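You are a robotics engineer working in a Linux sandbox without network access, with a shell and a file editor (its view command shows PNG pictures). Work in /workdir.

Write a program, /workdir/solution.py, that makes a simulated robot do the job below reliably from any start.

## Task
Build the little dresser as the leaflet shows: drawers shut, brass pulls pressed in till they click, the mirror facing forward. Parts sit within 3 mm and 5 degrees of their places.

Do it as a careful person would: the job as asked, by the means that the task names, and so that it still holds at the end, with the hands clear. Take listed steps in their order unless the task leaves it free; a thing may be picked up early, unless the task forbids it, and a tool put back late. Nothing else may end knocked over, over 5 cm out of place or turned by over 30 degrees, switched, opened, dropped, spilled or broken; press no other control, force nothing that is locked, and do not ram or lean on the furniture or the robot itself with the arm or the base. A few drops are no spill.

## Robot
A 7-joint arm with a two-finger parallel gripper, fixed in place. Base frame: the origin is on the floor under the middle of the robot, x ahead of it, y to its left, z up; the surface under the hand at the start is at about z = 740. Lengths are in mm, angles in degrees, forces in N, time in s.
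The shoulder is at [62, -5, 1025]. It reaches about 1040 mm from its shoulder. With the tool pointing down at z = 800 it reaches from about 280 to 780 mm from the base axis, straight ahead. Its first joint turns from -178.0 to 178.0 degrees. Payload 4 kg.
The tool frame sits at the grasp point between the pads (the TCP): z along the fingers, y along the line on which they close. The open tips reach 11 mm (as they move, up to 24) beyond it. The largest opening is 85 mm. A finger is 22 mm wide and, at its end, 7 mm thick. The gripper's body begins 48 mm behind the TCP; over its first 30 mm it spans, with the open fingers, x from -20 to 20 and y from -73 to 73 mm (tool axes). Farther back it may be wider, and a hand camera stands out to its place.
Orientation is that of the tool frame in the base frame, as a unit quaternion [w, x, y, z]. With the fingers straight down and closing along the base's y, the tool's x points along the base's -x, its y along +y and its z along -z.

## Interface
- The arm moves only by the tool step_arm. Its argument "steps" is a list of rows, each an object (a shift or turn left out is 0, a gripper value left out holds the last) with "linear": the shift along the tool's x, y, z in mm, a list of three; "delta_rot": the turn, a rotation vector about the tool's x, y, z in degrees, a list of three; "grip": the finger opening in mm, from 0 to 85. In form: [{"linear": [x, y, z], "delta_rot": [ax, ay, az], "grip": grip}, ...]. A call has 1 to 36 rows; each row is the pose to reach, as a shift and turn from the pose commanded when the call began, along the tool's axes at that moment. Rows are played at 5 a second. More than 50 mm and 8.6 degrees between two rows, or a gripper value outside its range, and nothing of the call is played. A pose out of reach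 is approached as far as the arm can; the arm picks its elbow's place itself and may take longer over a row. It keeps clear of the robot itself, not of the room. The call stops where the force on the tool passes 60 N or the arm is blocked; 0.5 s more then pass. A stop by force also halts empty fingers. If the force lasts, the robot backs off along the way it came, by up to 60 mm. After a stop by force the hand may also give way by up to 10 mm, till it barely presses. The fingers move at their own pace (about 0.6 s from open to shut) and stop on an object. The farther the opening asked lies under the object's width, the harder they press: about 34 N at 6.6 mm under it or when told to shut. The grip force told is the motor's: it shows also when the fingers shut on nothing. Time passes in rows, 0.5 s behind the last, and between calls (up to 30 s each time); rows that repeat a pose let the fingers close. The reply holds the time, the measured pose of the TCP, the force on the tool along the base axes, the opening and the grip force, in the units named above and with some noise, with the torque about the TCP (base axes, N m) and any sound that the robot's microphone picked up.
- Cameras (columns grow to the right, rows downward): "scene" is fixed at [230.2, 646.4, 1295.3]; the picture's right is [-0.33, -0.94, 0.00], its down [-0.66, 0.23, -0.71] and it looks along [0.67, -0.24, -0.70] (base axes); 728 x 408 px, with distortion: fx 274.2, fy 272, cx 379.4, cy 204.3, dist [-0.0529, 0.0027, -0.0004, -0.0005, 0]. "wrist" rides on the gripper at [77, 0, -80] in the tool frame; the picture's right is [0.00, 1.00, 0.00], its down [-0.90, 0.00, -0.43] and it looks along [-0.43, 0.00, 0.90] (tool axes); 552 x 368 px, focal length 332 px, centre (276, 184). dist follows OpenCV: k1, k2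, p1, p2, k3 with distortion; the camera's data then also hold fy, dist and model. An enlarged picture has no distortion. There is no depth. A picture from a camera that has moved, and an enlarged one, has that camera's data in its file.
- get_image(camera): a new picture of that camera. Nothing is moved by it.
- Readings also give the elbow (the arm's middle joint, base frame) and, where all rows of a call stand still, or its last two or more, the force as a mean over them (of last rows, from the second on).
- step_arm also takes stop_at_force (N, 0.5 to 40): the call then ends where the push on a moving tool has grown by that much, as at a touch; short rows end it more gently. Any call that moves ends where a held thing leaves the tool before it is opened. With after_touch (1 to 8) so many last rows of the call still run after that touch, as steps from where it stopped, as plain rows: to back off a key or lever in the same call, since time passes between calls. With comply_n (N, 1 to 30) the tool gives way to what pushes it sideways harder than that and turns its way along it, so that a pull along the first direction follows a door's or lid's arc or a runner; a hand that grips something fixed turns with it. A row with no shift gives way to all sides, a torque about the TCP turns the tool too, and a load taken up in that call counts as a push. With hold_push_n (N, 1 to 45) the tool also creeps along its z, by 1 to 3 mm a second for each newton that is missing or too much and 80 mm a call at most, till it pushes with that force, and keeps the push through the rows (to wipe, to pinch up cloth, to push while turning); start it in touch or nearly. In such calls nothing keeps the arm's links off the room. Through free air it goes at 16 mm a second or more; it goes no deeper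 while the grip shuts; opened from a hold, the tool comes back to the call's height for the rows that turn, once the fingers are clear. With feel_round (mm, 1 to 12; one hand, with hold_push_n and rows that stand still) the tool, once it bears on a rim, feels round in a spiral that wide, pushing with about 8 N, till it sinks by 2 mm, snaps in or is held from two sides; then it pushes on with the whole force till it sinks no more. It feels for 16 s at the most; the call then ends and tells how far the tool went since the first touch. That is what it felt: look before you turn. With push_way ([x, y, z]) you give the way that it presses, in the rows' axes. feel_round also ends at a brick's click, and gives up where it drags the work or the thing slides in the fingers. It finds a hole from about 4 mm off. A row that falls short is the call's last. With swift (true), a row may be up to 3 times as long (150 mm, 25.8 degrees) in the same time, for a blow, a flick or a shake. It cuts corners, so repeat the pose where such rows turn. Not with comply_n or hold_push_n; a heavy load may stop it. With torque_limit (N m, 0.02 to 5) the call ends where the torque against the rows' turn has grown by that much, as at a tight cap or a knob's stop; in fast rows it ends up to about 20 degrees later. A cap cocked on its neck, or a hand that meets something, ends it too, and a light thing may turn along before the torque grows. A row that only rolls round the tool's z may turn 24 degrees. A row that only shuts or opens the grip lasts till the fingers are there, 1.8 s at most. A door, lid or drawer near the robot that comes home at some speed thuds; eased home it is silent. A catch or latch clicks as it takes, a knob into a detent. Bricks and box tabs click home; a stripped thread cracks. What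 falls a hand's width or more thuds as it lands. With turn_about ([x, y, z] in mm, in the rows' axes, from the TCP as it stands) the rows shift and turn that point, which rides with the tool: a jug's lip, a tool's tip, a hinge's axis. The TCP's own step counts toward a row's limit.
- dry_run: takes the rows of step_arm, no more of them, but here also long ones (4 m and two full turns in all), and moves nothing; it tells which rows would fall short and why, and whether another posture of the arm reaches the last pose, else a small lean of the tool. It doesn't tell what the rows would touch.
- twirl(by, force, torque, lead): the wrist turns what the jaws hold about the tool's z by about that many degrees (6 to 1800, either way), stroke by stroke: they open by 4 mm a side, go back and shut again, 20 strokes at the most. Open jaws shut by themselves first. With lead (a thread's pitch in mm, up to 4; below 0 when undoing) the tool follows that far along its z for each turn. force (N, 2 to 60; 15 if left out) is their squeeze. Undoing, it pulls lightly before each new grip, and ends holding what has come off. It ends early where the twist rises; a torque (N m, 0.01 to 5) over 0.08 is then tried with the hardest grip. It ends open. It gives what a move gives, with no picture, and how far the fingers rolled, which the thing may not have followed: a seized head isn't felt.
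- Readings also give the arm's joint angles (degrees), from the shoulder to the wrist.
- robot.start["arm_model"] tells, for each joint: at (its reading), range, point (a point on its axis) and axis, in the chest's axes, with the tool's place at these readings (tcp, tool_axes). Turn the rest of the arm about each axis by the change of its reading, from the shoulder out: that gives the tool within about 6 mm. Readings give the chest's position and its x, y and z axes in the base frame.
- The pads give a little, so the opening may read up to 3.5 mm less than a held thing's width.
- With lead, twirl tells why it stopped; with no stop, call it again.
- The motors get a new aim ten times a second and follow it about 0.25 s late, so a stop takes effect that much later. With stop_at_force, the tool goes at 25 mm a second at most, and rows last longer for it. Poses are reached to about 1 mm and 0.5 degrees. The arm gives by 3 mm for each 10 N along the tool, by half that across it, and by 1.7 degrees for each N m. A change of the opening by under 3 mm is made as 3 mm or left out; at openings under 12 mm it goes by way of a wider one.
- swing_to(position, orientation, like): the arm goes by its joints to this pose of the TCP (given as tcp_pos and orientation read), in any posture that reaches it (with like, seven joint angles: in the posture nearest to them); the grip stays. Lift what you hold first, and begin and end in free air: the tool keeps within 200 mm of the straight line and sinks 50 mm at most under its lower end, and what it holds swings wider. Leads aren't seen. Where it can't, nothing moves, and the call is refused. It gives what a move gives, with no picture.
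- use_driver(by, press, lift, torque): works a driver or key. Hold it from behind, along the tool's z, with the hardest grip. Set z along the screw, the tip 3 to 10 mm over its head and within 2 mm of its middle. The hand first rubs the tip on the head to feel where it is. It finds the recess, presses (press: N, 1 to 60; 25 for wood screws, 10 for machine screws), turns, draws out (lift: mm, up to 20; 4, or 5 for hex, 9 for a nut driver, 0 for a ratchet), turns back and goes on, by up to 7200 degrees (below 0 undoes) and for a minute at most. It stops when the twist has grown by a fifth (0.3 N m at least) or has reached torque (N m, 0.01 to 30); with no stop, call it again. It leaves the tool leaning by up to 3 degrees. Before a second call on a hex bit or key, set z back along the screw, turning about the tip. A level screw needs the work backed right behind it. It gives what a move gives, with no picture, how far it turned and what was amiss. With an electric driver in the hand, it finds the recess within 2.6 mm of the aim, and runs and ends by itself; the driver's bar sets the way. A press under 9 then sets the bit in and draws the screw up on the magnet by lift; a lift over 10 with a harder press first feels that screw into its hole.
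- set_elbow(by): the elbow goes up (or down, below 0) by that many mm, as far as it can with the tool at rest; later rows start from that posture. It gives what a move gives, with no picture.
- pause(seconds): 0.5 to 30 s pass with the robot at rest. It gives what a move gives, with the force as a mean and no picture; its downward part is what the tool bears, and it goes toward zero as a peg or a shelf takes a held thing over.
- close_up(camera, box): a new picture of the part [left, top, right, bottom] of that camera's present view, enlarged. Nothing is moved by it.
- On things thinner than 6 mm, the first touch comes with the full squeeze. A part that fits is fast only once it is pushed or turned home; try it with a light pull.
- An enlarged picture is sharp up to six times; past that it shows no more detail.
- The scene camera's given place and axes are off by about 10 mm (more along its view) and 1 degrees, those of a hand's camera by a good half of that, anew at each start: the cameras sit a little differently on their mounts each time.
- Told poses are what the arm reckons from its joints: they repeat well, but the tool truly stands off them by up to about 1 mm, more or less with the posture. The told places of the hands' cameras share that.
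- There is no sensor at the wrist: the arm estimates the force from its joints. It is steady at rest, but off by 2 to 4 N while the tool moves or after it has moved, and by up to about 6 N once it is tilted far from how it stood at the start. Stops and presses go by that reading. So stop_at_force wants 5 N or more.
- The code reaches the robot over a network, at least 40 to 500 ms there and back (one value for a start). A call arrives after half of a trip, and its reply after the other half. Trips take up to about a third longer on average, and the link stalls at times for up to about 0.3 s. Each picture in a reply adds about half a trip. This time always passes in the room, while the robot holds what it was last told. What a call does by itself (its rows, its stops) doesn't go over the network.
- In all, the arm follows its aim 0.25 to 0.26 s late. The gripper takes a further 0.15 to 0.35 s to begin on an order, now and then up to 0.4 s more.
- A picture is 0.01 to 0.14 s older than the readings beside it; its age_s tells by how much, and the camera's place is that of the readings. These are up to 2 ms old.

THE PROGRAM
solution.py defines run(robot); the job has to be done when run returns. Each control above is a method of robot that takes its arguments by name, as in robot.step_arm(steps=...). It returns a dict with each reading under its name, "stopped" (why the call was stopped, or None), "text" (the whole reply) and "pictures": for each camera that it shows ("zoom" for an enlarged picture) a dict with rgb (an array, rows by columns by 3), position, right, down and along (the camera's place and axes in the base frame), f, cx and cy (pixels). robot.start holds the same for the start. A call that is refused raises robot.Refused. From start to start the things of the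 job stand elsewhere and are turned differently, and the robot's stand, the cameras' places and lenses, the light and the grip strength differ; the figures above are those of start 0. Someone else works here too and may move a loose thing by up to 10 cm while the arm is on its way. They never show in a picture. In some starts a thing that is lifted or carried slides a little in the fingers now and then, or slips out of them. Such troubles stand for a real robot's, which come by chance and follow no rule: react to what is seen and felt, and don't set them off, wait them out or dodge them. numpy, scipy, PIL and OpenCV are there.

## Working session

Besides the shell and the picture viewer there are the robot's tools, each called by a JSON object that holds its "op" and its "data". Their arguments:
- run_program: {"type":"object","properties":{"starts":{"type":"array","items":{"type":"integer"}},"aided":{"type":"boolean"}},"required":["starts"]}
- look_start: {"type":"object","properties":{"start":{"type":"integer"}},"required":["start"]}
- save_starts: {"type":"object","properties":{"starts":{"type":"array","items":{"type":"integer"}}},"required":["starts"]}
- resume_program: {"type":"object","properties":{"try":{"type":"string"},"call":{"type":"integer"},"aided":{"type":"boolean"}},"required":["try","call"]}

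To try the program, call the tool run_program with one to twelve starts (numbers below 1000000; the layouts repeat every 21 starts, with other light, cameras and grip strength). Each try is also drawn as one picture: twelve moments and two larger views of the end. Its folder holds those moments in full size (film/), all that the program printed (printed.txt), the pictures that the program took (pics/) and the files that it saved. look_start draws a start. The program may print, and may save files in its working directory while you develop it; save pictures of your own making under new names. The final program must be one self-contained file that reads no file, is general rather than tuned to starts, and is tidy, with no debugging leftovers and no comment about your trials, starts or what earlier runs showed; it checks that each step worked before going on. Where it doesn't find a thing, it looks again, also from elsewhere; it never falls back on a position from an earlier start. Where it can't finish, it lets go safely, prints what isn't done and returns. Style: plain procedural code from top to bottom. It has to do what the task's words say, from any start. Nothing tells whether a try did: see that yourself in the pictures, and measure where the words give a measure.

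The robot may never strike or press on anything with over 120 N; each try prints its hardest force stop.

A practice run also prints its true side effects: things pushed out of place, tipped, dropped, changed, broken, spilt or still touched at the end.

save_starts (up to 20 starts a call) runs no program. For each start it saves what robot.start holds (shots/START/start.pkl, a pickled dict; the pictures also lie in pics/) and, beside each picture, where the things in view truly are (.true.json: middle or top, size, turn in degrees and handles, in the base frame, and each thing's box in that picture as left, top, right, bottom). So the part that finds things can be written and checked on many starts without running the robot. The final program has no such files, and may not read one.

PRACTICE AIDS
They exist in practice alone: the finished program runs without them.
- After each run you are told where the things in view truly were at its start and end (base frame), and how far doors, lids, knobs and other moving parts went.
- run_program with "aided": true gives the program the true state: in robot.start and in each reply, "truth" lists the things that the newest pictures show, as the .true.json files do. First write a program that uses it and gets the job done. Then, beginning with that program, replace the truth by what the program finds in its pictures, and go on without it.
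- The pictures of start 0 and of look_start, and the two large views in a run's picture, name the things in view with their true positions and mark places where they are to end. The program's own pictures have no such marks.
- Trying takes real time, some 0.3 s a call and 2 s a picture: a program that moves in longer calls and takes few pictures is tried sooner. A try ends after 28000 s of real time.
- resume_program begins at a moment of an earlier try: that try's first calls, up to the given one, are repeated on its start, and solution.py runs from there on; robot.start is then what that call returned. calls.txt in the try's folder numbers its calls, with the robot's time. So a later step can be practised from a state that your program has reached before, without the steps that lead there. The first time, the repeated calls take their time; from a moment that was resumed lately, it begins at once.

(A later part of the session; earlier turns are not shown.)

```bash
cd /workdir; cat src/d_sight.py
```

```text
# ---------------------------------------------------------------- seeing

# Each colour as a line of points (log red/green, log green/blue), with the table's grey at zero.
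HUES = {GREY: [(-0.01, 0), (0.03, 0.04)], GREEN: [(-0.11, 0.06), (-0.45, 0.25)],
        RED: [(0.36, 0.1), (0.58, 0.3), (0.68, 0.6), (0.85, 1.4)],
        PALE: [(0.17, 0.26), (0.27, 0.42), (0.36, 0.4), (0.42, 0.6)],
        PURPLE: [(0.4, -0.15), (1.2, -0.3)], BRASS: [(0.17, 0.6), (0.3, 1.0), (0.45, 1.7)]}


def colour_table():
    """How likely each colour is, over a grid of hues in steps of 0.02 from -1."""
    grid = np.stack(np.meshgrid(*2 * [np.arange(150) * 0.02 - 1], indexing="ij"), 2)
    distance = []
    for line in HUES.values():
        points = np.concatenate([np.linspace(a, b, 20) for a, b in zip(line, line[1:])])
        distance.append(np.linalg.norm((grid[:, :, None] - points) * (1, 0.7), axis=3).min(2))
    likely = np.exp((np.min(distance, 0) - distance) / 0.025)
    likely /= likely.sum(0)
    return np.stack([*likely, np.full((150, 150), 0.5)], 2).astype(np.float32)


def colour_at(boxes, points):
    """The colour of the box that each point lies in, or -1."""
    inside = ((points[:, None] > boxes[:, 0:6:2]) & (points[:, None] < boxes[:, 1:6:2])).all(2)
    return np.where(inside.any(1), boxes[inside.argmax(1), 6], -1)


def box_edges(boxes):
    """Points on the outer edges and colour borders: places, ways, ways out, and edge numbers."""
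    found = [np.zeros((0, 9))]
    for box, axis, i, j in product(boxes, range(3), (0, 1), (0, 1)):
        u, v = (axis + 1) % 3, (axis + 2) % 3
        low, high = box[2 * axis] + 1, box[2 * axis + 1] - 1
        count = int((high - low) / 1.5)
        points = np.zeros((max(count, 0), 3))
        points[:, axis] = low + (np.arange(count) + 0.5) / max(count, 1) * (high - low)
        points[:, u], points[:, v] = box[2 * u + i], box[2 * v + j]
        corners = np.array([0.3 * (a * np.eye(3)[u] + b * np.eye(3)[v])
                            for a, b in product((-1, 1), repeat=2)])
        around = np.array([colour_at(boxes, points + corner) for corner in corners])
        filled = (around >= 0).sum(0)
        keep = (filled == 1) | ((filled < 4) & ((around > box[6]).any(0) | (box[6] == BRASS)))
        found.append(np.c_[points, np.tile(np.eye(3)[axis], (len(points), 1)),
                           (around < 0).T @ corners][keep])
    points, ways, outward = np.split(np.concatenate(found), 3, axis=1)
    numbers = np.unique(np.c_[points * (1 - ways), outward].round(1), axis=0, return_inverse=True)[1]
    return points, ways, outward, numbers.ravel()


def box_skin(boxes):
    """Points spread over the outer faces: places, normals as long as their areas, and colours."""
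    found = []
    for box, axis, end in product(boxes, range(3), (0, 1)):
        low, size = box[0:6:2], box[1:6:2] - box[0:6:2]
        area = size.prod() / size[axis]
        count = int(4 * np.sqrt(area)) + 1
        shares = np.insert((np.arange(1, count + 1)[:, None] * (0.7549, 0.5698)) % 1, axis, end, 1)
        points, normal = low + shares * size, (2 * end - 1) * np.eye(3)[axis]
        rows = np.c_[points, np.tile([*normal * area / count, box[6]], (count, 1))]
        found.append(rows[colour_at(boxes, points + 0.1 * normal) < 0])
    rows = np.concatenate(found)
    return rows[:, :3], rows[:, 3:6], rows[:, 6].astype(int)


COLOUR_TABLE = colour_table()
SKINS = {kind: box_skin(boxes) for kind, boxes in BOXES.items()}
# A pull is round: it has no edges to go by.
EDGES = {kind: box_edges(boxes[:0] if kind == "pull" else boxes) for kind, boxes in BOXES.items()}


def hues(rgb):
    logs = np.log(cv2.GaussianBlur(rgb.astype(np.float32), (0, 0), 0.7) + 6)
    return logs[..., :2] - logs[..., 1:]


def white_of(rgb):
    """The hue of the grey things in a picture."""
    all_hues = hues(rgb)[rgb.min(2) > 50]
    white = np.array([0, 0.05])
    for width in (0.12, 0.08, 0.05):
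        white = np.median(all_hues[np.abs(all_hues - white).max(1) < width], 0)
    return white


def project(view, points):
    """The pixels of points that are given in the camera's frame."""
    return view.centre + view.focus * points[..., :2] / np.maximum(points[..., 2:], 1)


def corrected(view):
    """Gives a view the poses of the tool and of the camera, by what is known of the arm's errors."""
    view.tool = view.told @ standoff(view.joints, state.joint_errors)
    view.camera = view.tool @ MOUNT @ state.camera_error
    return view


def view_of(shot):
    """A picture with its camera, its colours and its gradients; the fingers are blanked out."""
    axes = Rotation.from_matrix(np.c_[shot["right"], shot["down"], shot["along"]])
    view = corrected(SimpleNamespace(
        told=pose(shot["position"], axes.as_rotvec(degrees=True)) @ inverse(MOUNT),
        joints=state.reply["joint angles"], focus=shot["f"], rgb=shot["rgb"],
        centre=np.array([shot["cx"], shot["cy"]]) - 0.5))
    covered = np.zeros(view.rgb.shape[:2], np.uint8)
    for box in hand_boxes(state.reply["gripper_width"]):
        if box[4] > -60:
            corners = apply(inverse(MOUNT @ state.camera_error), list(product(*box[:6].reshape(3, 2))))
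            cv2.fillConvexPoly(covered, cv2.convexHull(project(view, corners).astype(np.int32)), 1)
    view.free = cv2.dilate(covered, np.ones((7, 7), np.uint8)) == 0
    view.free[[0, 1, -2, -1]] = view.free[:, [0, 1, -2, -1]] = False
    cells = np.clip((hues(view.rgb) - state.white + 1.01) / 0.02, 0, 149).astype(int)
    view.colours = COLOUR_TABLE[cells[..., 0], cells[..., 1]]
    view.colours[~view.free] = 0.4
    smooth = cv2.GaussianBlur(view.rgb.astype(np.float32), (0, 0), 0.6)
    level = cv2.GaussianBlur(smooth.mean(2), (0, 0), 6)[..., None] + 25
    view.slopes = [cv2.Scharr(smooth, -1, *order) / 32 / level * view.free[..., None]
                   for order in ((1, 0), (0, 1))]
    return view


def look(box=None):
    """A view from the hand camera, or an enlarged part of it."""
    if box is None:
        view = view_of(state.robot.get_image(camera="wrist")["pictures"]["wrist"])
    else:
        view = view_of(state.robot.close_up(camera="wrist", box=box)["pictures"]["zoom"])
    state.aim = view.tool
    if state.held:
        state.poses[state.held] = view.tool @ state.grasp
    return view


def pixels_of(view, points):
    return project(view, apply(inverse(view.camera), points))


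def rays_of(view, pixels):
    """The points that these pixels show at a depth of 1."""
    flat = (np.reshape(pixels, (-1, 2)) - view.centre) / view.focus
    return apply(view.camera, np.c_[flat, np.ones(len(flat))])


def pixel_index(view, pixels):
    """Row and column of the nearest pixels; those outside fall on the blanked border."""
    spots = np.clip(np.rint(pixels), 0, np.array(view.free.shape[::-1]) - 1).astype(int)
    return spots[..., 1], spots[..., 0]


def cast(eye, points, things):
    """Where rays from the eye through the points first hit (1 is at the point), and what colour."""
    rays = points - eye
    first = np.where(rays[:, 2] < 0, (state.table - 2 - eye[2]) / np.minimum(rays[:, 2], -1e-6), 1e6)
    colour = np.full(len(rays), GREY)
    for name, frame in things.items():
        boxes = boxes_of(name)
        start, ways = apply(inverse(frame), eye), rays @ frame[:3, :3] + 1e-9
        low, high = ((boxes[:, i:6:2] - start) / ways[:, None] for i in (0, 1))
        enter, leave = np.minimum(low, high).max(2), np.maximum(low, high).min(2)
        enter[(enter >= leave) | (enter < 0)] = np.inf
        nearer = enter.min(1) < first
        first[nearer], colour[nearer] = enter.min(1)[nearer], boxes[enter.argmin(1), 6][nearer]
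    return first, colour


def things_near(point, distance=260):
    return {name: frame for name, frame in state.poses.items()
            if np.linalg.norm(frame[:2, 3] - point[:2]) < distance or name == state.held}


def edge_lines(name, things, view, reach):
    """Short search lines across those edges of one of the things that should show in a view.

    Along each line, `evidence` tells how well an edge between the expected colours shows.
    """
    points, ways, outward, numbers = EDGES[kind_of(name)]
    camera, frame = view.camera, things[name]
    seen = apply(inverse(camera) @ frame, points)
    pixels = project(view, seen)
    along = project(view, apply(inverse(camera) @ frame, points + ways)) - pixels
    length = np.linalg.norm(along, axis=1) + 1e-9
    spaced = np.diff(np.floor(np.cumsum(np.minimum(length * 1.5 / 5, 1))), prepend=0) > 0
    keep = np.nonzero(spaced & view.free[pixel_index(view, pixels)] & (seen[:, 2] > 30))[0]
    keep = keep[cast(camera[:3, 3], apply(frame, (points + outward)[keep]), things)[0] > 0.999]
    if len(keep) < 4:
        return None
    seen, pixels, along = seen[keep], pixels[keep], along[keep] / length[keep, None]
    edge = numbers[keep] + 1000 * list(things).index(name)
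    normal = along[:, ::-1] * (-1, 1)

    probes = pixels + np.array([-3.5, -1.2, 1.2, 3.5])[:, None, None] * normal
    beyond_a, a, b, beyond_b = cast(camera[:3, 3], rays_of(view, probes), things)[1].reshape(4, -1)
    stride = 0.5 if reach <= 8 else 1.0
    steps = np.arange(-int(reach), int(reach) + 0.1, stride)
    spots = (pixels[:, None] + steps[:, None] * normal[:, None]).astype(np.float32)
    gx, gy = (sum(cv2.remap(slope, (spots + by * along[:, None]).astype(np.float32), None,
                            cv2.INTER_LINEAR) for by in (-1.5, 0, 1.5)) / 3 for slope in view.slopes)
    across = np.linalg.norm(gx * normal[:, None, :1] + gy * normal[:, None, 1:], axis=2)
    strength = across ** 3 / ((gx ** 2 + gy ** 2).sum(2) + 1e-6)
    before, after = (pixel_index(view, spots + by * normal[:, None]) for by in (-2, 2))
    a0, a1, b0, b1 = (view.colours[(*at, colour[:, None])] for colour in (a, b) for at in (before, after))
    border = np.maximum(a0 * (1 - a1) * (a != GREY)[:, None], b1 * (1 - b0) * (b != GREY)[:, None])
    agreement = np.where((a == b)[:, None], 0.5 * np.maximum(a0, a1), border)
    evidence = strength / (strength + 0.05) * (0.15 + 0.85 * agreement)
    keep = (a != b) | ((a == beyond_a) & (b == beyond_b))
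    return SimpleNamespace(view=view, steps=steps, **{key: value[keep] for key, value in dict(
        seen=seen, pixels=pixels, normal=normal, edge=edge,
        strength=strength, evidence=evidence, border=a != b).items()})


def sensitivity(lines, pivot):
    """How many pixels each edge point moves along its line per mm and per degree at the pivot."""
    x, y, z = lines.seen.T
    nx, ny = lines.normal.T
    to_pivot = inverse(pivot) @ lines.view.camera
    way = (np.c_[nx, ny, -(nx * x + ny * y) / z] * (lines.view.focus / z)[:, None]) @ to_pivot[:3, :3].T
    return np.c_[way, np.radians(np.cross(apply(to_pivot, lines.seen), way))]


def nearest_edges(lines, width):
    """For each line the offset of the likeliest edge, and how much it counts."""
    left, middle, right = lines.strength[:, :-2], lines.strength[:, 1:-1], lines.strength[:, 2:]
    worth = lines.evidence[:, 1:-1] * ((middle >= left) & (middle > right))
    best = np.arange(len(worth)), (worth / (1 + (lines.steps[1:-1] / width) ** 2)).argmax(1)
    fine = 0.5 * (left - right)[best] / np.minimum((left - 2 * middle + right)[best], -1e-9)
    return lines.steps[1:-1][best[1]] + np.clip(fine, -1, 1) * np.diff(lines.steps)[0], worth[best]


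def with_riders(name, frame):
    """A thing's pose, with those of the parts that are in it or on it."""
    return {name: frame, **{part: frame @ place for part, place in state.riders.get(name, {}).items()}}


def note(name, frame):
    """Notes where a thing is; what rides on it goes along."""
    state.poses.update(with_riders(name, frame))
    for stand, riders in state.riders.items():
        if name in riders:
            riders[name] = inverse(state.poses[stand]) @ frame


def fit(name, frame, views, spread, pivot=None, alone=False):
    """Fits a thing's edges to the views, from a guess that may be off by `spread` at the pivot.

    The edges of what rides on it count too, unless it is fitted `alone`.  Gives the pose, the
    share of the expected edges that were found there, and the matches.
    """
    pivot = frame if pivot is None else pivot
    spread = np.array(spread, float)
    error = np.zeros(6)

    def lines_now(scale):
        group = with_riders(name, moved(pivot, error) @ inverse(pivot) @ frame)
        things = {**things_near(frame[:3, 3]), **group}
        doubt = 2.5 * scale * (spread[:3].max() + 1.5 * spread[3:].max())
        found = [edge_lines(part, things, view, np.clip(doubt * view.focus / np.linalg.norm(
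            middle_of(part, place) - view.camera[:3, 3]), 5, 60))
            for part, place in group.items() for view in views if part == name or not alone]
        return [(lines, sensitivity(lines, moved(pivot, error))) for lines in found
                if lines and len(lines.seen)]

    for scale in (1, 0.6, 0.3, 0.12):
        trials = state.random.normal(size=(1200, 6)) * spread * scale
        trials[:300] *= 0.3
        score = -0.5 * (((error + trials) / spread) ** 2).sum(1)
        for lines, slope in lines_now(scale):
            moves = slope @ trials.T
            width = np.maximum(0.3 * moves.std(1), 0.8)[:, None, None]
            fade = 1 + ((lines.steps[:, None] - lines.steps) / width) ** 2
            cells = np.rint((moves - lines.steps[0]) / np.diff(lines.steps)[0]).astype(int)
            score += 2 * np.take_along_axis((lines.evidence[:, None] / fade).max(2),
                                            np.clip(cells, 0, len(lines.steps) - 1), 1).sum(0)
        error += trials[np.argsort(-score)[:4]].mean(0)

    for width in (2.5, 1.5, 1.2):
        matches = [(lines, slope, *nearest_edges(lines, width)) for lines, slope in lines_now(0)]
        if not matches:
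            return frame, 0, []
        slope, gap, worth = (np.concatenate(column) for column in list(zip(*matches))[1:])
        scale = np.concatenate([m[0].view.focus / m[0].seen[:, 2] for m in matches])
        noise = np.hypot(0.5, 0.25 * scale)
        # Each edge may be off as a whole, by its rounding or its lighting.
        edge = np.unique(np.concatenate([m[0].edge for m in matches]), return_inverse=True)[1]
        terms = np.c_[slope, np.eye(edge.max() + 1)[edge] * np.hypot(0.2, 0.2 * scale)[:, None]]
        firmness = np.r_[spread ** -2, np.ones(edge.max() + 1)]
        step = np.zeros(6)
        for _ in range(5):
            weight = 4 * worth / (1 + ((gap - slope @ step) / (width * noise)) ** 2) ** 2
            step = np.linalg.solve(terms.T * weight @ terms + np.diag(firmness), terms.T @ (weight * gap)
                                   - firmness * np.pad(error, (0, edge.max() + 1)))[:6]
        error += step
    border = np.concatenate([m[0].border for m in matches])
    hit = (np.abs(gap - slope @ step) < 2.2 * noise) & (worth > np.where(border, 0.15, 0.08))
    counts = np.where(border, 1, 0.3)
    return moved(pivot, error) @ inverse(pivot) @ frame, counts @ hit / (counts.sum() + 2), matches


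def colour_match(name, frame, view, moves=np.zeros((1, 3)), rays=300):
    """How well a view shows the colours of a thing at this pose, for each of some small shifts."""
    things = with_riders(name, frame)
    targets = []
    for part, place in things.items():
        boxes = boxes_of(part)
        picks = boxes[state.random.integers(len(boxes), size=rays // len(things))]
        targets.append(apply(place, state.random.uniform(picks[:, 0:6:2] - 8, picks[:, 1:6:2] + 8)))
    targets = np.concatenate(targets)
    colour = cast(view.camera[:3, 3], targets, things)[1]
    middle = middle_of(name, frame)
    pixels = pixels_of(view, targets) + (pixels_of(view, middle + moves) - pixels_of(view, middle))[:, None]
    weight = (colour != GLASS) / np.maximum(np.bincount(colour)[colour], rays / 12)
    return view.colours[(*pixel_index(view, pixels), colour)] @ weight / max(weight.sum(), 2)


def best_view(point, views):
    """The view that shows the surroundings of a point most freely."""
    ring = point + 70 * np.array(list(product((-1, -0.4, 0.4, 1), (-1, -0.4, 0.4, 1), (0,))))
    return max(views, key=lambda view: view.free[pixel_index(view, pixels_of(view, ring))].mean()
               - np.linalg.norm(view.camera[:3, 3] - point) / 3000)


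def search(name, views, around, radius):
    """A few poses on the table, best first, at which the views show the colours of a thing."""
    rest = RESTING.get(kind_of(name), np.eye(4))
    middle = middle_of(name, rest)
    group = with_riders(name, rest)
    own = np.setdiff1d(np.concatenate([boxes_of(part)[:, 6] for part in group]), (GREY, GLASS))
    others = obstacles(without=[*group, "table", "leaflet"])
    square = np.array(list(product(np.linspace(-1, 1, 9), np.linspace(-1, 1, 9), (0,))))
    found = []
    for x, y in product(np.arange(-radius, radius + 1, 50), repeat=2):
        spot = np.array([around[0] + x, around[1] + y, state.table + middle[2]])
        if (not 180 < np.linalg.norm((spot - state.shoulder)[:2]) < 950
                or clearance(shift(*spot), np.array([[-1, 1, -1, 1, -99, 1]]), others) < 0):
            continue
        view = best_view(spot, views)
        at = pixel_index(view, pixels_of(view, spot + max(35, middle[2]) * square))
        if (view.colours[at][:, own.astype(int)].sum(1) * view.free[at]).mean() > 0.08:
            for yaw in range(0, 360, 10):
                frame = shift(*spot) @ turn(z=yaw) @ shift(*-middle) @ rest
                scores = colour_match(name, frame, view, 24 * square)
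                found.append((scores.max(), shift(*24 * square[scores.argmax()]) @ frame))
    distinct = []
    for score, frame in sorted(found, key=lambda entry: -entry[0]):
        if score < 0.55 or len(distinct) == 4:
            break
        if (all(d > 40 or a > 35 for d, a in (apart(frame, other) for other in distinct))
                and clearance(frame, boxes_of(name), others) > -12):
            distinct.append(frame)
    return distinct


def face_right_way(name, view):
    """Turns the noted top or pull holder half round if its holes or pins show on the other side."""
    def fitness(frame):
        if name == "top":
            holes = pixels_of(view, apply(frame, list(product((-72, -68, 68, 72), (35, 39), (20,)))))
            return -view.rgb[pixel_index(view, holes)][view.free[pixel_index(view, holes)], 0].mean()
        heads = apply(frame, list(product((-46, -34, -6, 6, 34, 46), (-10, -7), (16,))))
        return view.colours[pixel_index(view, pixels_of(view, heads))][:, BRASS].mean()

    if name in ("top", "pull holder"):
        note(name, max(state.poses[name], state.poses[name] @ turn(z=180), key=fitness))


def find(name, views, around, radius):
    """Looks for a thing on the table and notes its pose; tells whether it was found."""
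    best_merit, best = 0.9 if name == "leaflet" else 1.25, None
    for frame in search(name, views, around, radius):
        view = best_view(middle_of(name, frame), views)
        for spread in ((6, 6, 2, 0.4, 0.4, 4), (2, 2, 2, 0.4, 0.4, 1.5)):
            frame, share, _ = fit(name, frame, [view], spread)
        merit = share + colour_match(name, frame, view, rays=2000)[0]
        if merit > best_merit:
            best_merit, best = merit, (frame, view)
    if best:
        note(name, best[0])
        face_right_way(name, best[1])
    return best is not None


def pad_middle(view):
    """How far beside the TCP the pads' middle shows, by the lines where rubber and metal meet."""
    opening = state.reply["gripper_width"]
    lines = []
    for side in (-1, 1):
        y, z = np.meshgrid(side * (opening / 2 + np.arange(-1, 4.5, 0.1)),
                           tips(opening) - np.arange(10, 30))
        pixels = pixels_of(view, apply(view.tool, np.stack([np.full(y.shape, 11), y, z], 2)))
        light = cv2.remap(view.rgb.mean(2), pixels.astype(np.float32), None, cv2.INTER_CUBIC).mean(0)
        lines.append(np.average(y[0], weights=np.maximum(np.gradient(light), 1e-3) ** 3))
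    return np.mean(lines)


def solve_errors(sightings, plinth):
    """Notes the errors of the camera's mount and of the joints that suit the fits of all views.

    Gives the plinth's pose, and by how many pixels the worst view is still off.
    """
    def misses(x):
        found = []
        for frame, (lines, _, gap, worth) in sightings:
            view = lines.view
            camera = moved(view.told @ standoff(view.joints, np.pad(x[12:], 1)) @ MOUNT, x[:6])
            seen = apply(inverse(camera) @ moved(plinth, x[6:12]) @ inverse(frame) @ view.camera, lines.seen)
            miss = ((project(view, seen) - lines.pixels) * lines.normal).sum(1) - gap
            found.append(miss * np.sqrt(worth))
        return found

    spread = np.r_[3.5, 3.5, 7, 0.4, 0.4, 0.4, 20, 20, 0.5, 0.03, 0.03, 5, 5 * [0.1]]
    x = least_squares(lambda x: np.concatenate([*misses(x), x / spread]), np.zeros(17),
                      loss="soft_l1", f_scale=0.7).x
    state.camera_error, state.joint_errors = moved(np.eye(4), x[:6]), np.pad(x[12:], 1)
    return moved(plinth, x[6:12]), max(np.median(np.abs(miss)) for miss in misses(x))


def upright(frame):
    return shift(*frame[:3, 3]) @ turn(z=bearing(frame[:3, 0]))


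def resting(name, frame):
    """The nearest pose in which the thing rests on the table."""
    return (shift(z=state.table - frame[2, 3]) @ upright(frame)
            @ RESTING.get(kind_of(name), np.eye(4)))
```

```bash
cd /workdir; cat src/dd_loose.py src/e_round.py
```

```text
# ---------------------------------------------------------------- seeing a part in any pose

QUARTER_TURNS = np.array([turn(*by) for by in Rotation.create_group("O").as_rotvec(degrees=True)])
RIMS = np.array([(radius * np.cos(angle), y, radius * np.sin(angle))
                 for radius, y in ((6.5, -14), (7.55, -13.55), (8, -12.5), (8, -1.5), (7.55, -0.45), (6.5, 0),
                                   (2.7, 7), (1.8, 8))
                 for angle in np.arange(40) * np.pi / 20])


def near(points, spot):
    """Whether these points lie within the ground that is searched round a spot."""
    return np.linalg.norm((points - spot)[..., :2], axis=-1) < 200


def spread_out(image, radii):
    """Lets the peaks of an image fade out over these radii."""
    return np.max([cv2.dilate(image, cv2.getStructuringElement(cv2.MORPH_ELLIPSE, (2 * r + 1,) * 2))
                   * np.float32(1 - i / len(radii)) for i, r in enumerate(radii)], 0)


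def backdrop(name, view):
    """By pixel, how far off the known things apart from this one are, and their colours near it."""
    things = {other: frame for other, frame in state.poses.items() if other != name}
    height, width = view.free.shape
    grid = np.stack(np.meshgrid(np.arange(1.5, width, 4), np.arange(1.5, height, 4)), 2)
    depth, colour = (cv2.resize(np.float32(found).reshape(grid.shape[:2]), (width, height),
                                interpolation=cv2.INTER_NEAREST)
                     for found in cast(view.camera[:3, 3], rays_of(view, grid), things))
    return depth, cv2.dilate(np.float32(colour[..., None] == np.arange(GLASS)), np.ones((7, 7)))


def patches(name, view):
    """The patches in a part's colours that no other known thing accounts for.

    Each has its pixels, and the place and area that it has if it lies on the known things.
    """
    depth, expected = backdrop(name, view)
    colours = view.colours[..., :GLASS] * (1 - expected) * view.free[..., None]
    own = colours[..., np.setdiff1d(SKINS[kind_of(name)][2], GLASS)].sum(2)
    core = cv2.morphologyEx(np.uint8(own > 0.5), cv2.MORPH_OPEN, np.ones((3, 3)))
    # At its rim a patch blends with the ground and looks pale.
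    count, labels = cv2.connectedComponents(cv2.dilate(core, np.ones((5, 5))) & (own + colours[..., PALE] > 0.5))
    eye = view.camera[:3, 3]
    found = []
    for label in range(1, count):
        at = np.nonzero(labels == label)
        pixels, distance = np.column_stack(at[::-1]), np.median(depth[at]) - 8
        found.append(SimpleNamespace(pixels=pixels, area=len(pixels) * (distance / view.focus) ** 2,
                                     place=eye + distance * (rays_of(view, pixels.mean(0))[0] - eye)))
    return [patch for patch in found if 0.1 < patch.area / bulk_of(name) < 2.5]


def clues(name, view):
    """What a view shows that the known things, apart from this one, do not account for.

    `colours` tells by pixel and colour how much a surface there would explain, `edges` does so
    by pixel and direction, coarsely and finely, and `depth` tells how far off the known things are.
    """
    things = {other: frame for other, frame in state.poses.items() if other != name}
    depth, expected = backdrop(name, view)
    colours = view.colours - (view.colours[..., :GLASS] * expected).max(2, keepdims=True)
    colours[..., GLASS] = 0
    colours[~view.free] = 0

    explained = np.zeros(view.free.shape, np.uint8)
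    for lines in filter(None, (edge_lines(other, things, view, 5) for other in things)):
        explained[pixel_index(view, lines.pixels)] = 1
    explained = cv2.dilate(explained, np.ones((6, 6), np.uint8))[..., None]
    gx, gy = view.slopes
    across = np.stack([np.linalg.norm(gy * np.cos(angle) - gx * np.sin(angle), axis=2)
                       for angle in np.float32(np.arange(8) * np.pi / 8)], 2)
    strength = across ** 5 / ((gx ** 2 + gy ** 2).sum(2, keepdims=True) ** 2 + 1e-9)
    evidence = strength / (strength + 0.06)
    colours -= 1.5 * explained * evidence.max(2, keepdims=True)
    evidence *= 1 - np.float32(0.7) * explained
    edges = [(spread_out(evidence, radii) - 0.2) * view.free[..., None]
             for radii in ((1, 3, 5, 8), (0, 1, 2))]
    return SimpleNamespace(view=view, colours=colours, edges=edges,
                           depth=cv2.dilate(depth, np.ones((5, 5))))


def likeness(name, frames, all_clues, fine=True, most=600):
    """How well a part at each of these poses would account for the clues; goes by `most` points."""
    (points, normals, colours), (corners, ways, outward, _) = (
        [column[::len(column) // most + 1] for column in table[kind_of(name)]]
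        for table in (SKINS, EDGES))
    skin_step, edge_step = (len(table[kind_of(name)][0]) // most + 1 for table in (SKINS, EDGES))
    scores = []
    for batch in np.array_split(frames, len(frames) * most // 100000 + 1):
        score = 0
        for clue in all_clues:
            local = np.float32(inverse(clue.view.camera) @ batch)
            axes, origin = local[:, :3, :3].transpose(0, 2, 1), local[:, None, :3, 3]
            eye = -origin @ local[:, :3, :3]

            seen = np.float32(points) @ axes + origin
            at = pixel_index(clue.view, project(clue.view, seen))
            area = np.maximum(eye[:, 0] @ normals.T - (points * normals).sum(1), 0)
            area *= (seen[..., 2] < clue.depth[at] + 8) / np.maximum(seen[..., 2], 20) ** 3
            score += 0.1 * skin_step * clue.view.focus ** 2 * (area * clue.colours[(*at, colours)]).sum(1)

            seen = np.float32(corners) @ axes + origin
            pixels = project(clue.view, seen)
            at = pixel_index(clue.view, pixels)
            dx, dy = np.moveaxis(project(clue.view, seen + np.float32(ways) @ axes) - pixels, 2, 0)
            shown = ((eye - corners) * outward > 0).any(2) & (seen[..., 2] < clue.depth[at] + 8)
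            direction = np.rint(np.arctan2(dy, dx) * 8 / np.pi).astype(int) % 8
            score += 1.5 * edge_step * (np.hypot(dx, dy) * shown * clue.edges[fine][(*at, direction)]).sum(1)
        scores.append(score)
    return np.concatenate(scores)


def jitter(frames, pivot, spread, count):
    """For each pose, itself and others that are shifted and turned at random at a point of the part."""
    steps = state.random.normal(size=(len(frames) * count, 6)) * spread
    steps *= state.random.uniform(0.2, 1.3, (len(steps), 1))
    steps[::count] = 0
    moves = np.tile(np.eye(4), (len(steps), 1, 1))
    moves[:, :3, :3] = Rotation.from_rotvec(steps[:, 3:], degrees=True).as_matrix()
    moves[:, :3, 3] = steps[:, :3]
    return np.repeat(frames, count, 0) @ pivot @ moves @ inverse(pivot)


def climb(name, frames, all_clues, pivot, spread, rounds, **detail):
    """Improves each of the poses by random steps that get smaller; gives them best first."""
    frames = np.reshape(frames, (-1, 4, 4))
    for scale in np.geomspace(1, 0.2, rounds):
        trials = jitter(frames, pivot, scale * np.array(spread), 30)
        scores = likeness(name, trials, all_clues, **detail).reshape(-1, 30)
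        frames = trials[scores.argmax(1) + 30 * np.arange(len(frames))]
    return frames[np.argsort(-scores.max(1))]


def proof(name, frame, view):
    """How well the edges of a part show at this pose; a short edge counts nearly like a long one."""
    lines = edge_lines(name, {**things_near(frame[:3, 3]), name: frame}, view, 5)
    if not lines or not len(lines.seen):
        return 0
    gap, worth = nearest_edges(lines, 1.5)
    noise = np.hypot(0.65, 0.33 * view.focus / lines.seen[:, 2])
    found = np.minimum(worth / np.where(lines.border, 0.35, 0.15), 1) * np.exp(-0.5 * (gap / noise) ** 2)
    _, edge, counts = np.unique(lines.edge, return_inverse=True, return_counts=True)
    return np.sum(np.where(lines.border, found - 0.55, found / 2 - 0.2) / np.sqrt(counts[edge]))


def fit_pull(name, starts, views, spread):
    """Fits the outline of a pull to the brass patch nearest to it in each view, from some guesses.

    Gives the pose, and by how many mm the outlines still differ.
    """
    ways = about("z", np.arange(32) * np.pi / 16)[:, :2, 0]
    middle = middle_of(name, starts[0])
    screens = {other: frame for other, frame in things_near(middle).items() if other != name}
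    outlines = []
    for view in views:
        scale = view.focus / np.linalg.norm(middle - view.camera[:3, 3])
        gap, pixels = min(((np.linalg.norm(patch.pixels - pixels_of(view, middle), axis=1).min() / scale,
                            patch.pixels) for patch in patches(name, view)),
                          key=lambda entry: entry[0], default=(np.inf, None))
        if gap < 15:
            outlines.append((view, scale, (pixels @ ways.T).max(0) + 0.4))
    if not outlines:
        return starts[0], np.inf

    def pose_for(x, start):
        pivot = upright(start @ shift(*middle_of(name)))
        return moved(pivot, x * spread) @ inverse(pivot) @ start

    def misses(x, start, shown):
        rims = apply(pose_for(x, start), RIMS)
        return np.concatenate([((pixels_of(view, rims[seen]) @ ways.T).max(0) - reach) / scale
                               for (view, scale, reach), seen in zip(outlines, shown)] + [0.15 * x])

    def fitted(start, hiding):
        rims = apply(shift(z=0.7) @ start, RIMS)
        hits = [cast(view.camera[:3, 3], rims, screens)[0] for view, _, _ in outlines]
        result = least_squares(misses, np.zeros(6), loss="soft_l1", f_scale=0.2, ftol=1e-4,
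                               args=(start, [hit >= (min(hit.max(), 1) if hiding else 0) for hit in hits]))
        return pose_for(result.x, start), np.abs(result.fun[:-6]).mean()

    best = sorted((fitted(start, False) for start in starts), key=lambda entry: entry[1])
    return min((fitted(frame, True) for frame, _ in best[:4]), key=lambda entry: entry[1])


def settled(name, frame):
    """A pull's pose, made exact if it about lies flat or stands on its face on a known surface."""
    head = apply(frame, (0, -7, 0))
    things = {other: place for other, place in things_near(head).items() if other != name}
    ground = max(head[2] - cast(head, head[None] - (0, 0, 1), things)[0][0], state.table)
    for tilt, height in ((0, 8), (90, 7)):
        exact = pose((*head[:2], ground + height), (0, 0, bearing(frame[:3, 1]) - 90)) @ turn(x=tilt)
        if abs(exact[:3, 1] @ frame[:3, 1]) > 0.96 and abs(head[2] - ground - height) < 2.5:
            return exact @ shift(y=7)
    return frame


def bedded(name, frame):
    """A part's pose, raised out of its support if it lies flat and seems to have sunk in."""
    flat = abs(frame[2, np.ptp(corners_of(name), axis=0).argmin()]) > 0.99
    frames = [shift(z=up) @ frame for up in np.arange(0, 6 * flat + 0.1, 0.25)]
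    return frames[np.argmax(clearance(frames, boxes_of(name), obstacles(without=[name])) > -0.5)]


def locate_pull(name, views, spot):
    """The pose near a spot in which the views best show a pull, and how convincing that is."""
    found = [(view, [patch for patch in patches(name, view) if near(patch.place, spot)]) for view in views]
    if not any(some for _, some in found):
        return None, 0
    spots = np.concatenate([patch.place + np.outer(np.linspace(0, 0.5, 80), view.camera[:3, 3] - patch.place)
                            for view, some in found for patch in some])
    votes = -0.002 * spots[:, 2]
    for view, some in found:
        scale = view.focus / np.linalg.norm(spots - view.camera[:3, 3], axis=1)
        votes += np.max([min(patch.area / 250, 1) / (1 + np.sum(
            (pixels_of(view, spots) - patch.pixels.mean(0)) ** 2, 1) / (5 * scale) ** 2)
            for patch in some] + [0 * votes], 0)
    starts = [pose(spots[votes.argmax()], (0, 0, yaw)) @ turn(x=tilt) @ shift(y=5)
              for tilt, step in ((0, 45), (45, 90), (90, 360)) for yaw in range(0, 360, step)]
    frame, miss = fit_pull(name, starts, views, (3, 3, 3, 25, 0, 25))
    return settled(name, frame), 1 - miss


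def guesses(name, clue, count):
    """Random poses in which a fallen part could lie where a view shows its colours."""
    size = np.ptp(corners_of(name), axis=0)
    own = np.maximum(clue.colours[..., np.unique(SKINS[kind_of(name)][2])].max(2), 0)
    weight = cv2.GaussianBlur(own, (0, 0), np.median(size) / 10 + 1).ravel().astype(float) ** 2 + 1e-4
    spots = state.random.choice(len(weight), count, p=weight / weight.sum())
    eye = clue.view.camera[:3, 3]
    rays = rays_of(clue.view, np.column_stack(np.unravel_index(spots, own.shape)[::-1])) - eye
    ground = np.maximum(eye[2] + rays[:, 2] * clue.depth.ravel()[spots], state.table)

    chance = np.abs(QUARTER_TURNS[:, 2, :3]) @ (1 / size)
    faces = QUARTER_TURNS[state.random.choice(24, count, p=chance / chance.sum()), :3, :3]
    tilts = state.random.normal(size=(count, 3)) * state.random.choice((0, 10, 25), (count, 1))
    frames = np.tile(np.eye(4), (count, 1, 1))
    frames[:, :3, :3] = (about("z", state.random.uniform(0, 2 * np.pi, count))
                         @ Rotation.from_rotvec(tilts, degrees=True).as_matrix() @ faces)
    height = ground + np.abs(frames[:, 2, :3]) @ size / 2 + state.random.choice((0, 0, 20), count)
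    frames[:, :3, 3] = eye + rays * ((height - eye[2]) / np.minimum(rays[:, 2], -0.1))[:, None]
    return frames @ shift(*-middle_of(name))


def coverage(name, frame, clue):
    """The area that a part at this pose would fill in a view, and the share of it that shows so."""
    view = clue.view
    pixels = pixels_of(view, corners_of(name, frame))
    grid = np.stack(np.meshgrid(*np.linspace(pixels.min(0), pixels.max(0), 80).T), 2).reshape(-1, 2)
    at = pixel_index(view, grid)
    depth, colour = cast(view.camera[:3, 3], rays_of(view, grid), {name: frame})
    shown = (colour != GREY) & (colour != GLASS) & (depth < clue.depth[at] + 8) & view.free[at]
    area = np.ptp(pixels, axis=0).prod() * np.sum((depth[shown] / view.focus) ** 2) / len(grid)
    return area, clue.colours[(*at, colour)][shown].sum() / max(shown.sum(), 1)


def locate(name, views, spot, guess=None):
    """The pose near a spot in which the views best show a part, and how convincing that is."""
    if kind_of(name) == "pull":
        return locate_pull(name, views, spot)
    all_clues = [clues(name, view) for view in views]
    pivot = shift(*middle_of(name))
    extent = np.ptp(corners_of(name), axis=0)
    size = np.linalg.norm(extent)
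    others = obstacles(without=[name, "table"])

    def best_of(frames, count, **detail):
        scores = likeness(name, frames, all_clues, **detail)
        return frames[np.lexsort((-scores, ~near((frames @ pivot)[:, :3, 3], spot)))[:count]]

    def spread(share):
        return share * np.repeat((size, 90), 3)

    def fitted(frame):
        frame = fit(name, frame, views, (3, 3, 3, 1.5, 1.5, 1.5), frame @ pivot)[0]
        sunk = max(-clearance(frame, boxes_of(name), others)[0],
                   state.table - apply(frame, SKINS[kind_of(name)][0])[:, 2].min())
        merit = np.mean([proof(name, frame, clue.view) + 2 * np.prod(coverage(name, frame, clue)) / size
                         for clue in all_clues])
        return frame, merit - 0.5 * max(sunk - 2.5, 0)

    frames = np.concatenate([best_of(guesses(name, clue, 5000), 15, fine=False, most=100)
                             for clue in all_clues])
    if guess is not None:
        frames = np.concatenate([frames, guess[None]])
    frames = climb(name, frames, all_clues, pivot, spread(0.1), 12, fine=False, most=150)
    # A part looks much the same when it is turned over.
    overturns = pivot @ QUARTER_TURNS @ inverse(pivot)
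    frames = best_of((frames[:6:2, None] @ overturns).reshape(-1, 4, 4), 30, fine=False)
    frames = climb(name, frames, all_clues, pivot, spread(0.05), 10, fine=False, most=250)
    frames = climb(name, frames[:12], all_clues, pivot, spread(0.02), 10)
    found = [fitted(frame) for frame in frames[:6]]
    alike = np.abs(np.abs(QUARTER_TURNS[:, :3, :3]) @ extent - extent).max(1) < 0.1 * size
    found += [fitted(frame) for frame in max(found, key=lambda entry: entry[1])[0] @ overturns[alike]]
    frame = max(found, key=lambda entry: entry[1])[0]
    areas, shares = np.transpose([coverage(name, frame, clue) for clue in all_clues])
    edges = fit(name, frame, views, np.full(6, 0.3))[1]
    return frame, max(areas @ shares / (areas.sum() + size), edges - 0.25)


# ---------------------------------------------------------------- looking round

LOOSE = ("plinth", "drawer 1", "drawer 2", "drawer 3", "top", "rack", "post holder", "pull holder",
         "leaflet")
SWEEPS = (np.linspace(-45, 85, 5), np.linspace(-70, 110, 7))


def viewpoint(point, heading, slant, distance):
    """The tool's pose from which the camera looks at a point, `slant` off the vertical."""
    tool = downward(heading, slant + 25.5)
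    camera = tool @ MOUNT
    return shift(*(point - distance * camera[:3, 2] - camera[:3, 3])) @ tool


def views_from(tools, most=99):
    """Views from the first of these poses that the arm can get to."""
    views = []
    for tool in tools:
        if (len(views) < most and posture(tool)[1] > 3
                and room_along(tool[None], obstacles())[0] > 20 and travel(tool)):
            views.append(look())
    return views


def views_of(name, frame, distance, most):
    """A few views from above of a thing at this pose, from ways that differ."""
    point = middle_of(name, frame)
    screens = {other: place for other, place in things_near(point).items()
               if other not in with_riders(name, frame)}
    outward = bearing(point - state.shoulder)
    views, ways = [], []
    for slant, heading in ((-5, 0), *product((-28, 25), (70, -70, 0, 110, -110, 35, -35, 150, -150))):
        tool = viewpoint(point, outward + heading, slant, distance)
        camera = tool @ MOUNT
        if (len(views) < most and all(way @ camera[:3, 2] < 0.93 for way in ways)
                and cast(camera[:3, 3], point[None], screens)[0] > 1 - 60 / distance
                and (found := views_from([tool]))):
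            views += found
            ways.append(camera[:3, 2])
    return views


def keep_above(height):
    """Lifts the hand over a height above the table and keeps it there, since things stand unseen."""
    state.unseen = 0
    if height and apply(state.aim, hand_corners(state.opening))[:, 2].min() < state.table + height + 20:
        plain = shift(*state.aim[:3, 3]) @ downward(bearing(state.aim[:3, 3] - state.shoulder))
        for tool, reach in product((state.aim, plain), (700, 550, 450)):
            if travel(waypoint(tool, state.table + height + 100, reach)):
                break
    state.unseen = height


def sweep(azimuths):
    """Views of the whole table, the near half first."""
    views = []
    for reach, slant, order in ((420, -5, 1), (720, 25, -1)):
        views += views_from([viewpoint(
            apply(turn(z=azimuth), (reach, 0, state.table)) + state.shoulder * (1, 1, 0),
            azimuth, slant, 530) for azimuth in azimuths[::order]])
    return views


def survey():
    """Sweeps the camera over the table until all things of the kit are found."""
    views = []
    for azimuths in SWEEPS:
        views += sweep(azimuths)
        missing = [name for name in LOOSE
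                   if name not in state.poses and not find(name, views, state.shoulder, 900)]
        if not missing:
            break
    if set(missing) - {"leaflet"}:
        raise Trouble(f"not found: {', '.join(missing)}")
    state.unseen = 0
    return views


def find_again(name):
    """Looks for a thing that is no longer where it stood on the table; tells whether it was found."""
    before = state.poses[name]
    middle = middle_of(name, before)
    keep_above(0 if name in STEPS else 180)
    views, found = [], False
    for distance, most, radius in ((480, 1, 150), (540, 3, 300)):
        if not found:
            views += views_of(name, before, distance, most)
            found = bool(views) and find(name, views, middle, radius)
    if found and name == "plinth" and apart(before, state.poses[name])[1] > 90:
        note(name, state.poses[name] @ turn(z=180))
    state.unseen = 0
    return found


def track_down(name, spot):
    """Looks for a part round a spot, from afar and then from near; gives its pose if it shows."""
    distance = 130 + np.linalg.norm(np.ptp(corners_of(name), axis=0))
    keep_above(150)
    views = views_of(name, shift(*spot[:2], state.table + 20) @ shift(*-middle_of(name)),
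                     300 + distance / 2, 3)
    guess = None
    for _ in range(3):
        for stand in STOCK:
            place = state.poses[stand][:3, 3]
            if views and guess is None and near(place, spot) and not refine(stand, views, (5, 5, 0.5, 0.1, 0.1, 4)):
                find(stand, views, place, 100)
        frame, share = locate(name, views, spot, guess) if views else (None, 0)
        if frame is None or not -5 < middle_of(name, frame)[2] - state.table < 330:
            break
        if guess is not None and np.linalg.norm(middle_of(name, frame) - spot) < 40:
            return frame if share > 0.3 and len(views) > 1 else None
        spot, guess, state.poses[name], state.unseen = middle_of(name, frame), frame, frame, 0
        close = views_of(name, frame, distance, 4)
        views = close if len(close) > 1 else close + views
        del state.poses[name]
    return None


def likely_spots(name):
    """Where a missing part last was, and then where sweeps over the table show its colours."""
    last = state.lost[name]
    yield last
    for azimuths in SWEEPS:
        keep_above(150)
        found = [patch for view in sweep(azimuths) for patch in patches(name, view)
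                 if np.linalg.norm((patch.place - state.shoulder)[:2]) < 950]
        if "leaflet" in state.poses:
            leaflet = solids(state.poses["leaflet"], boxes_of("leaflet"))
            found = [patch for patch in found if patch.place[2] < state.table + 25
                     or clearance(shift(*patch.place), np.zeros((1, 6)), leaflet)[0] > 12]
        for _ in range(3):
            if found:
                spot = max(found, key=lambda patch: min(patch.area / bulk_of(name), 0.7)
                           - np.linalg.norm(patch.place - last) / 1000).place
                found = [patch for patch in found if np.linalg.norm(patch.place - spot) > 100]
                yield spot


def seek(name):
    """Finds a missing part and notes how it lies."""
    frame = next((frame for frame in (track_down(name, spot) for spot in likely_spots(name))
                  if frame is not None), None)
    state.unseen = 0
    if frame is None:
        raise Impasse(f"the {name} is not to be found")
    del state.lost[name]
    note(name, tidied(name, bedded(name, frame) if name in PANELS else frame))
    if kind_of(name) == "pull" and state.poses[name][2, 2] > 0.9999:
        state.stances[name] = np.eye(4)


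def reconcile(views, plinth):
    """Fits the plinth in each view and solves for the arm's errors, twice over.

    Gives the plinth's pose, and by how many pixels the views still disagree.
    """
    wide, narrow = ((9, 9, 9, 0.8, 0.8, 1.5), (5, 5, 5, 0.8, 0.8, 1)), ((2, 2, 2, 0.5, 0.5, 0.5),)
    for spreads in (wide + narrow, narrow):
        sightings = []
        for view in views:
            frame = plinth
            for spread in spreads:
                frame, share, matches = fit("plinth", frame, [corrected(view)], spread)
            if share > 0.5:
                sightings.append((frame, matches[0]))
        if len(sightings) < max(4, len(views) - 2):
            return plinth, np.inf
        plinth, miss = solve_errors(sightings, resting("plinth", plinth))
    return plinth, miss


def calibrate():
    """Finds the errors of the camera's mount and of the joints, from views all round the plinth."""
    for tolerance in (0.6, 0.9, 1.2):
        plinth = resting("plinth", state.poses["plinth"])
        outward = bearing(plinth[:3, 3] - state.shoulder)
        views = views_from([viewpoint(
            apply(shift(*plinth[:3, 3]) @ turn(z=outward), (x, y, 0)), outward + heading, slant, distance)
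            for heading, slant, distance, x, y in (
                (130, 0, 320, 0, 0), (90, -25, 350, 0, -50), (45, 0, 290, -50, 40),
                (0, 15, 310, 50, -60), (0, -25, 400, 0, 70), (-45, -25, 350, -60, -40),
                (-90, 5, 300, 60, 30), (-130, -15, 330, 0, 0), (-60, -20, 200, -30, -50),
                (0, -20, 190, 50, 40), (60, -20, 200, -40, 50))])
        plinth, miss = reconcile(views, plinth)
        if miss < tolerance:
            state.aim = measured()
            state.pad_middle = np.median([pad_middle(corrected(view)) for view in views])
            return note("plinth", resting("plinth", plinth))
        state.camera_error, state.joint_errors = np.eye(4), np.zeros(7)
        if not find_again("plinth"):
            break
    raise Trouble("the views of the plinth do not agree")


def refine(name, views, spread=(2.5, 2.5, 0.7, 0.15, 0.15, 1)):
    """Measures a thing on the table anew; tells whether it is still about where it was."""
    before = resting(name, state.poses[name])
    frame, share, _ = fit(name, before, views, spread)
    if share < 0.65 and name == "rack":
        frame, share, _ = max((frame, share, None), fit(name, before, views, spread, alone=True),
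                              key=lambda result: result[1])
    if share > 0.5:
        note(name, frame)
    return share > 0.5
```

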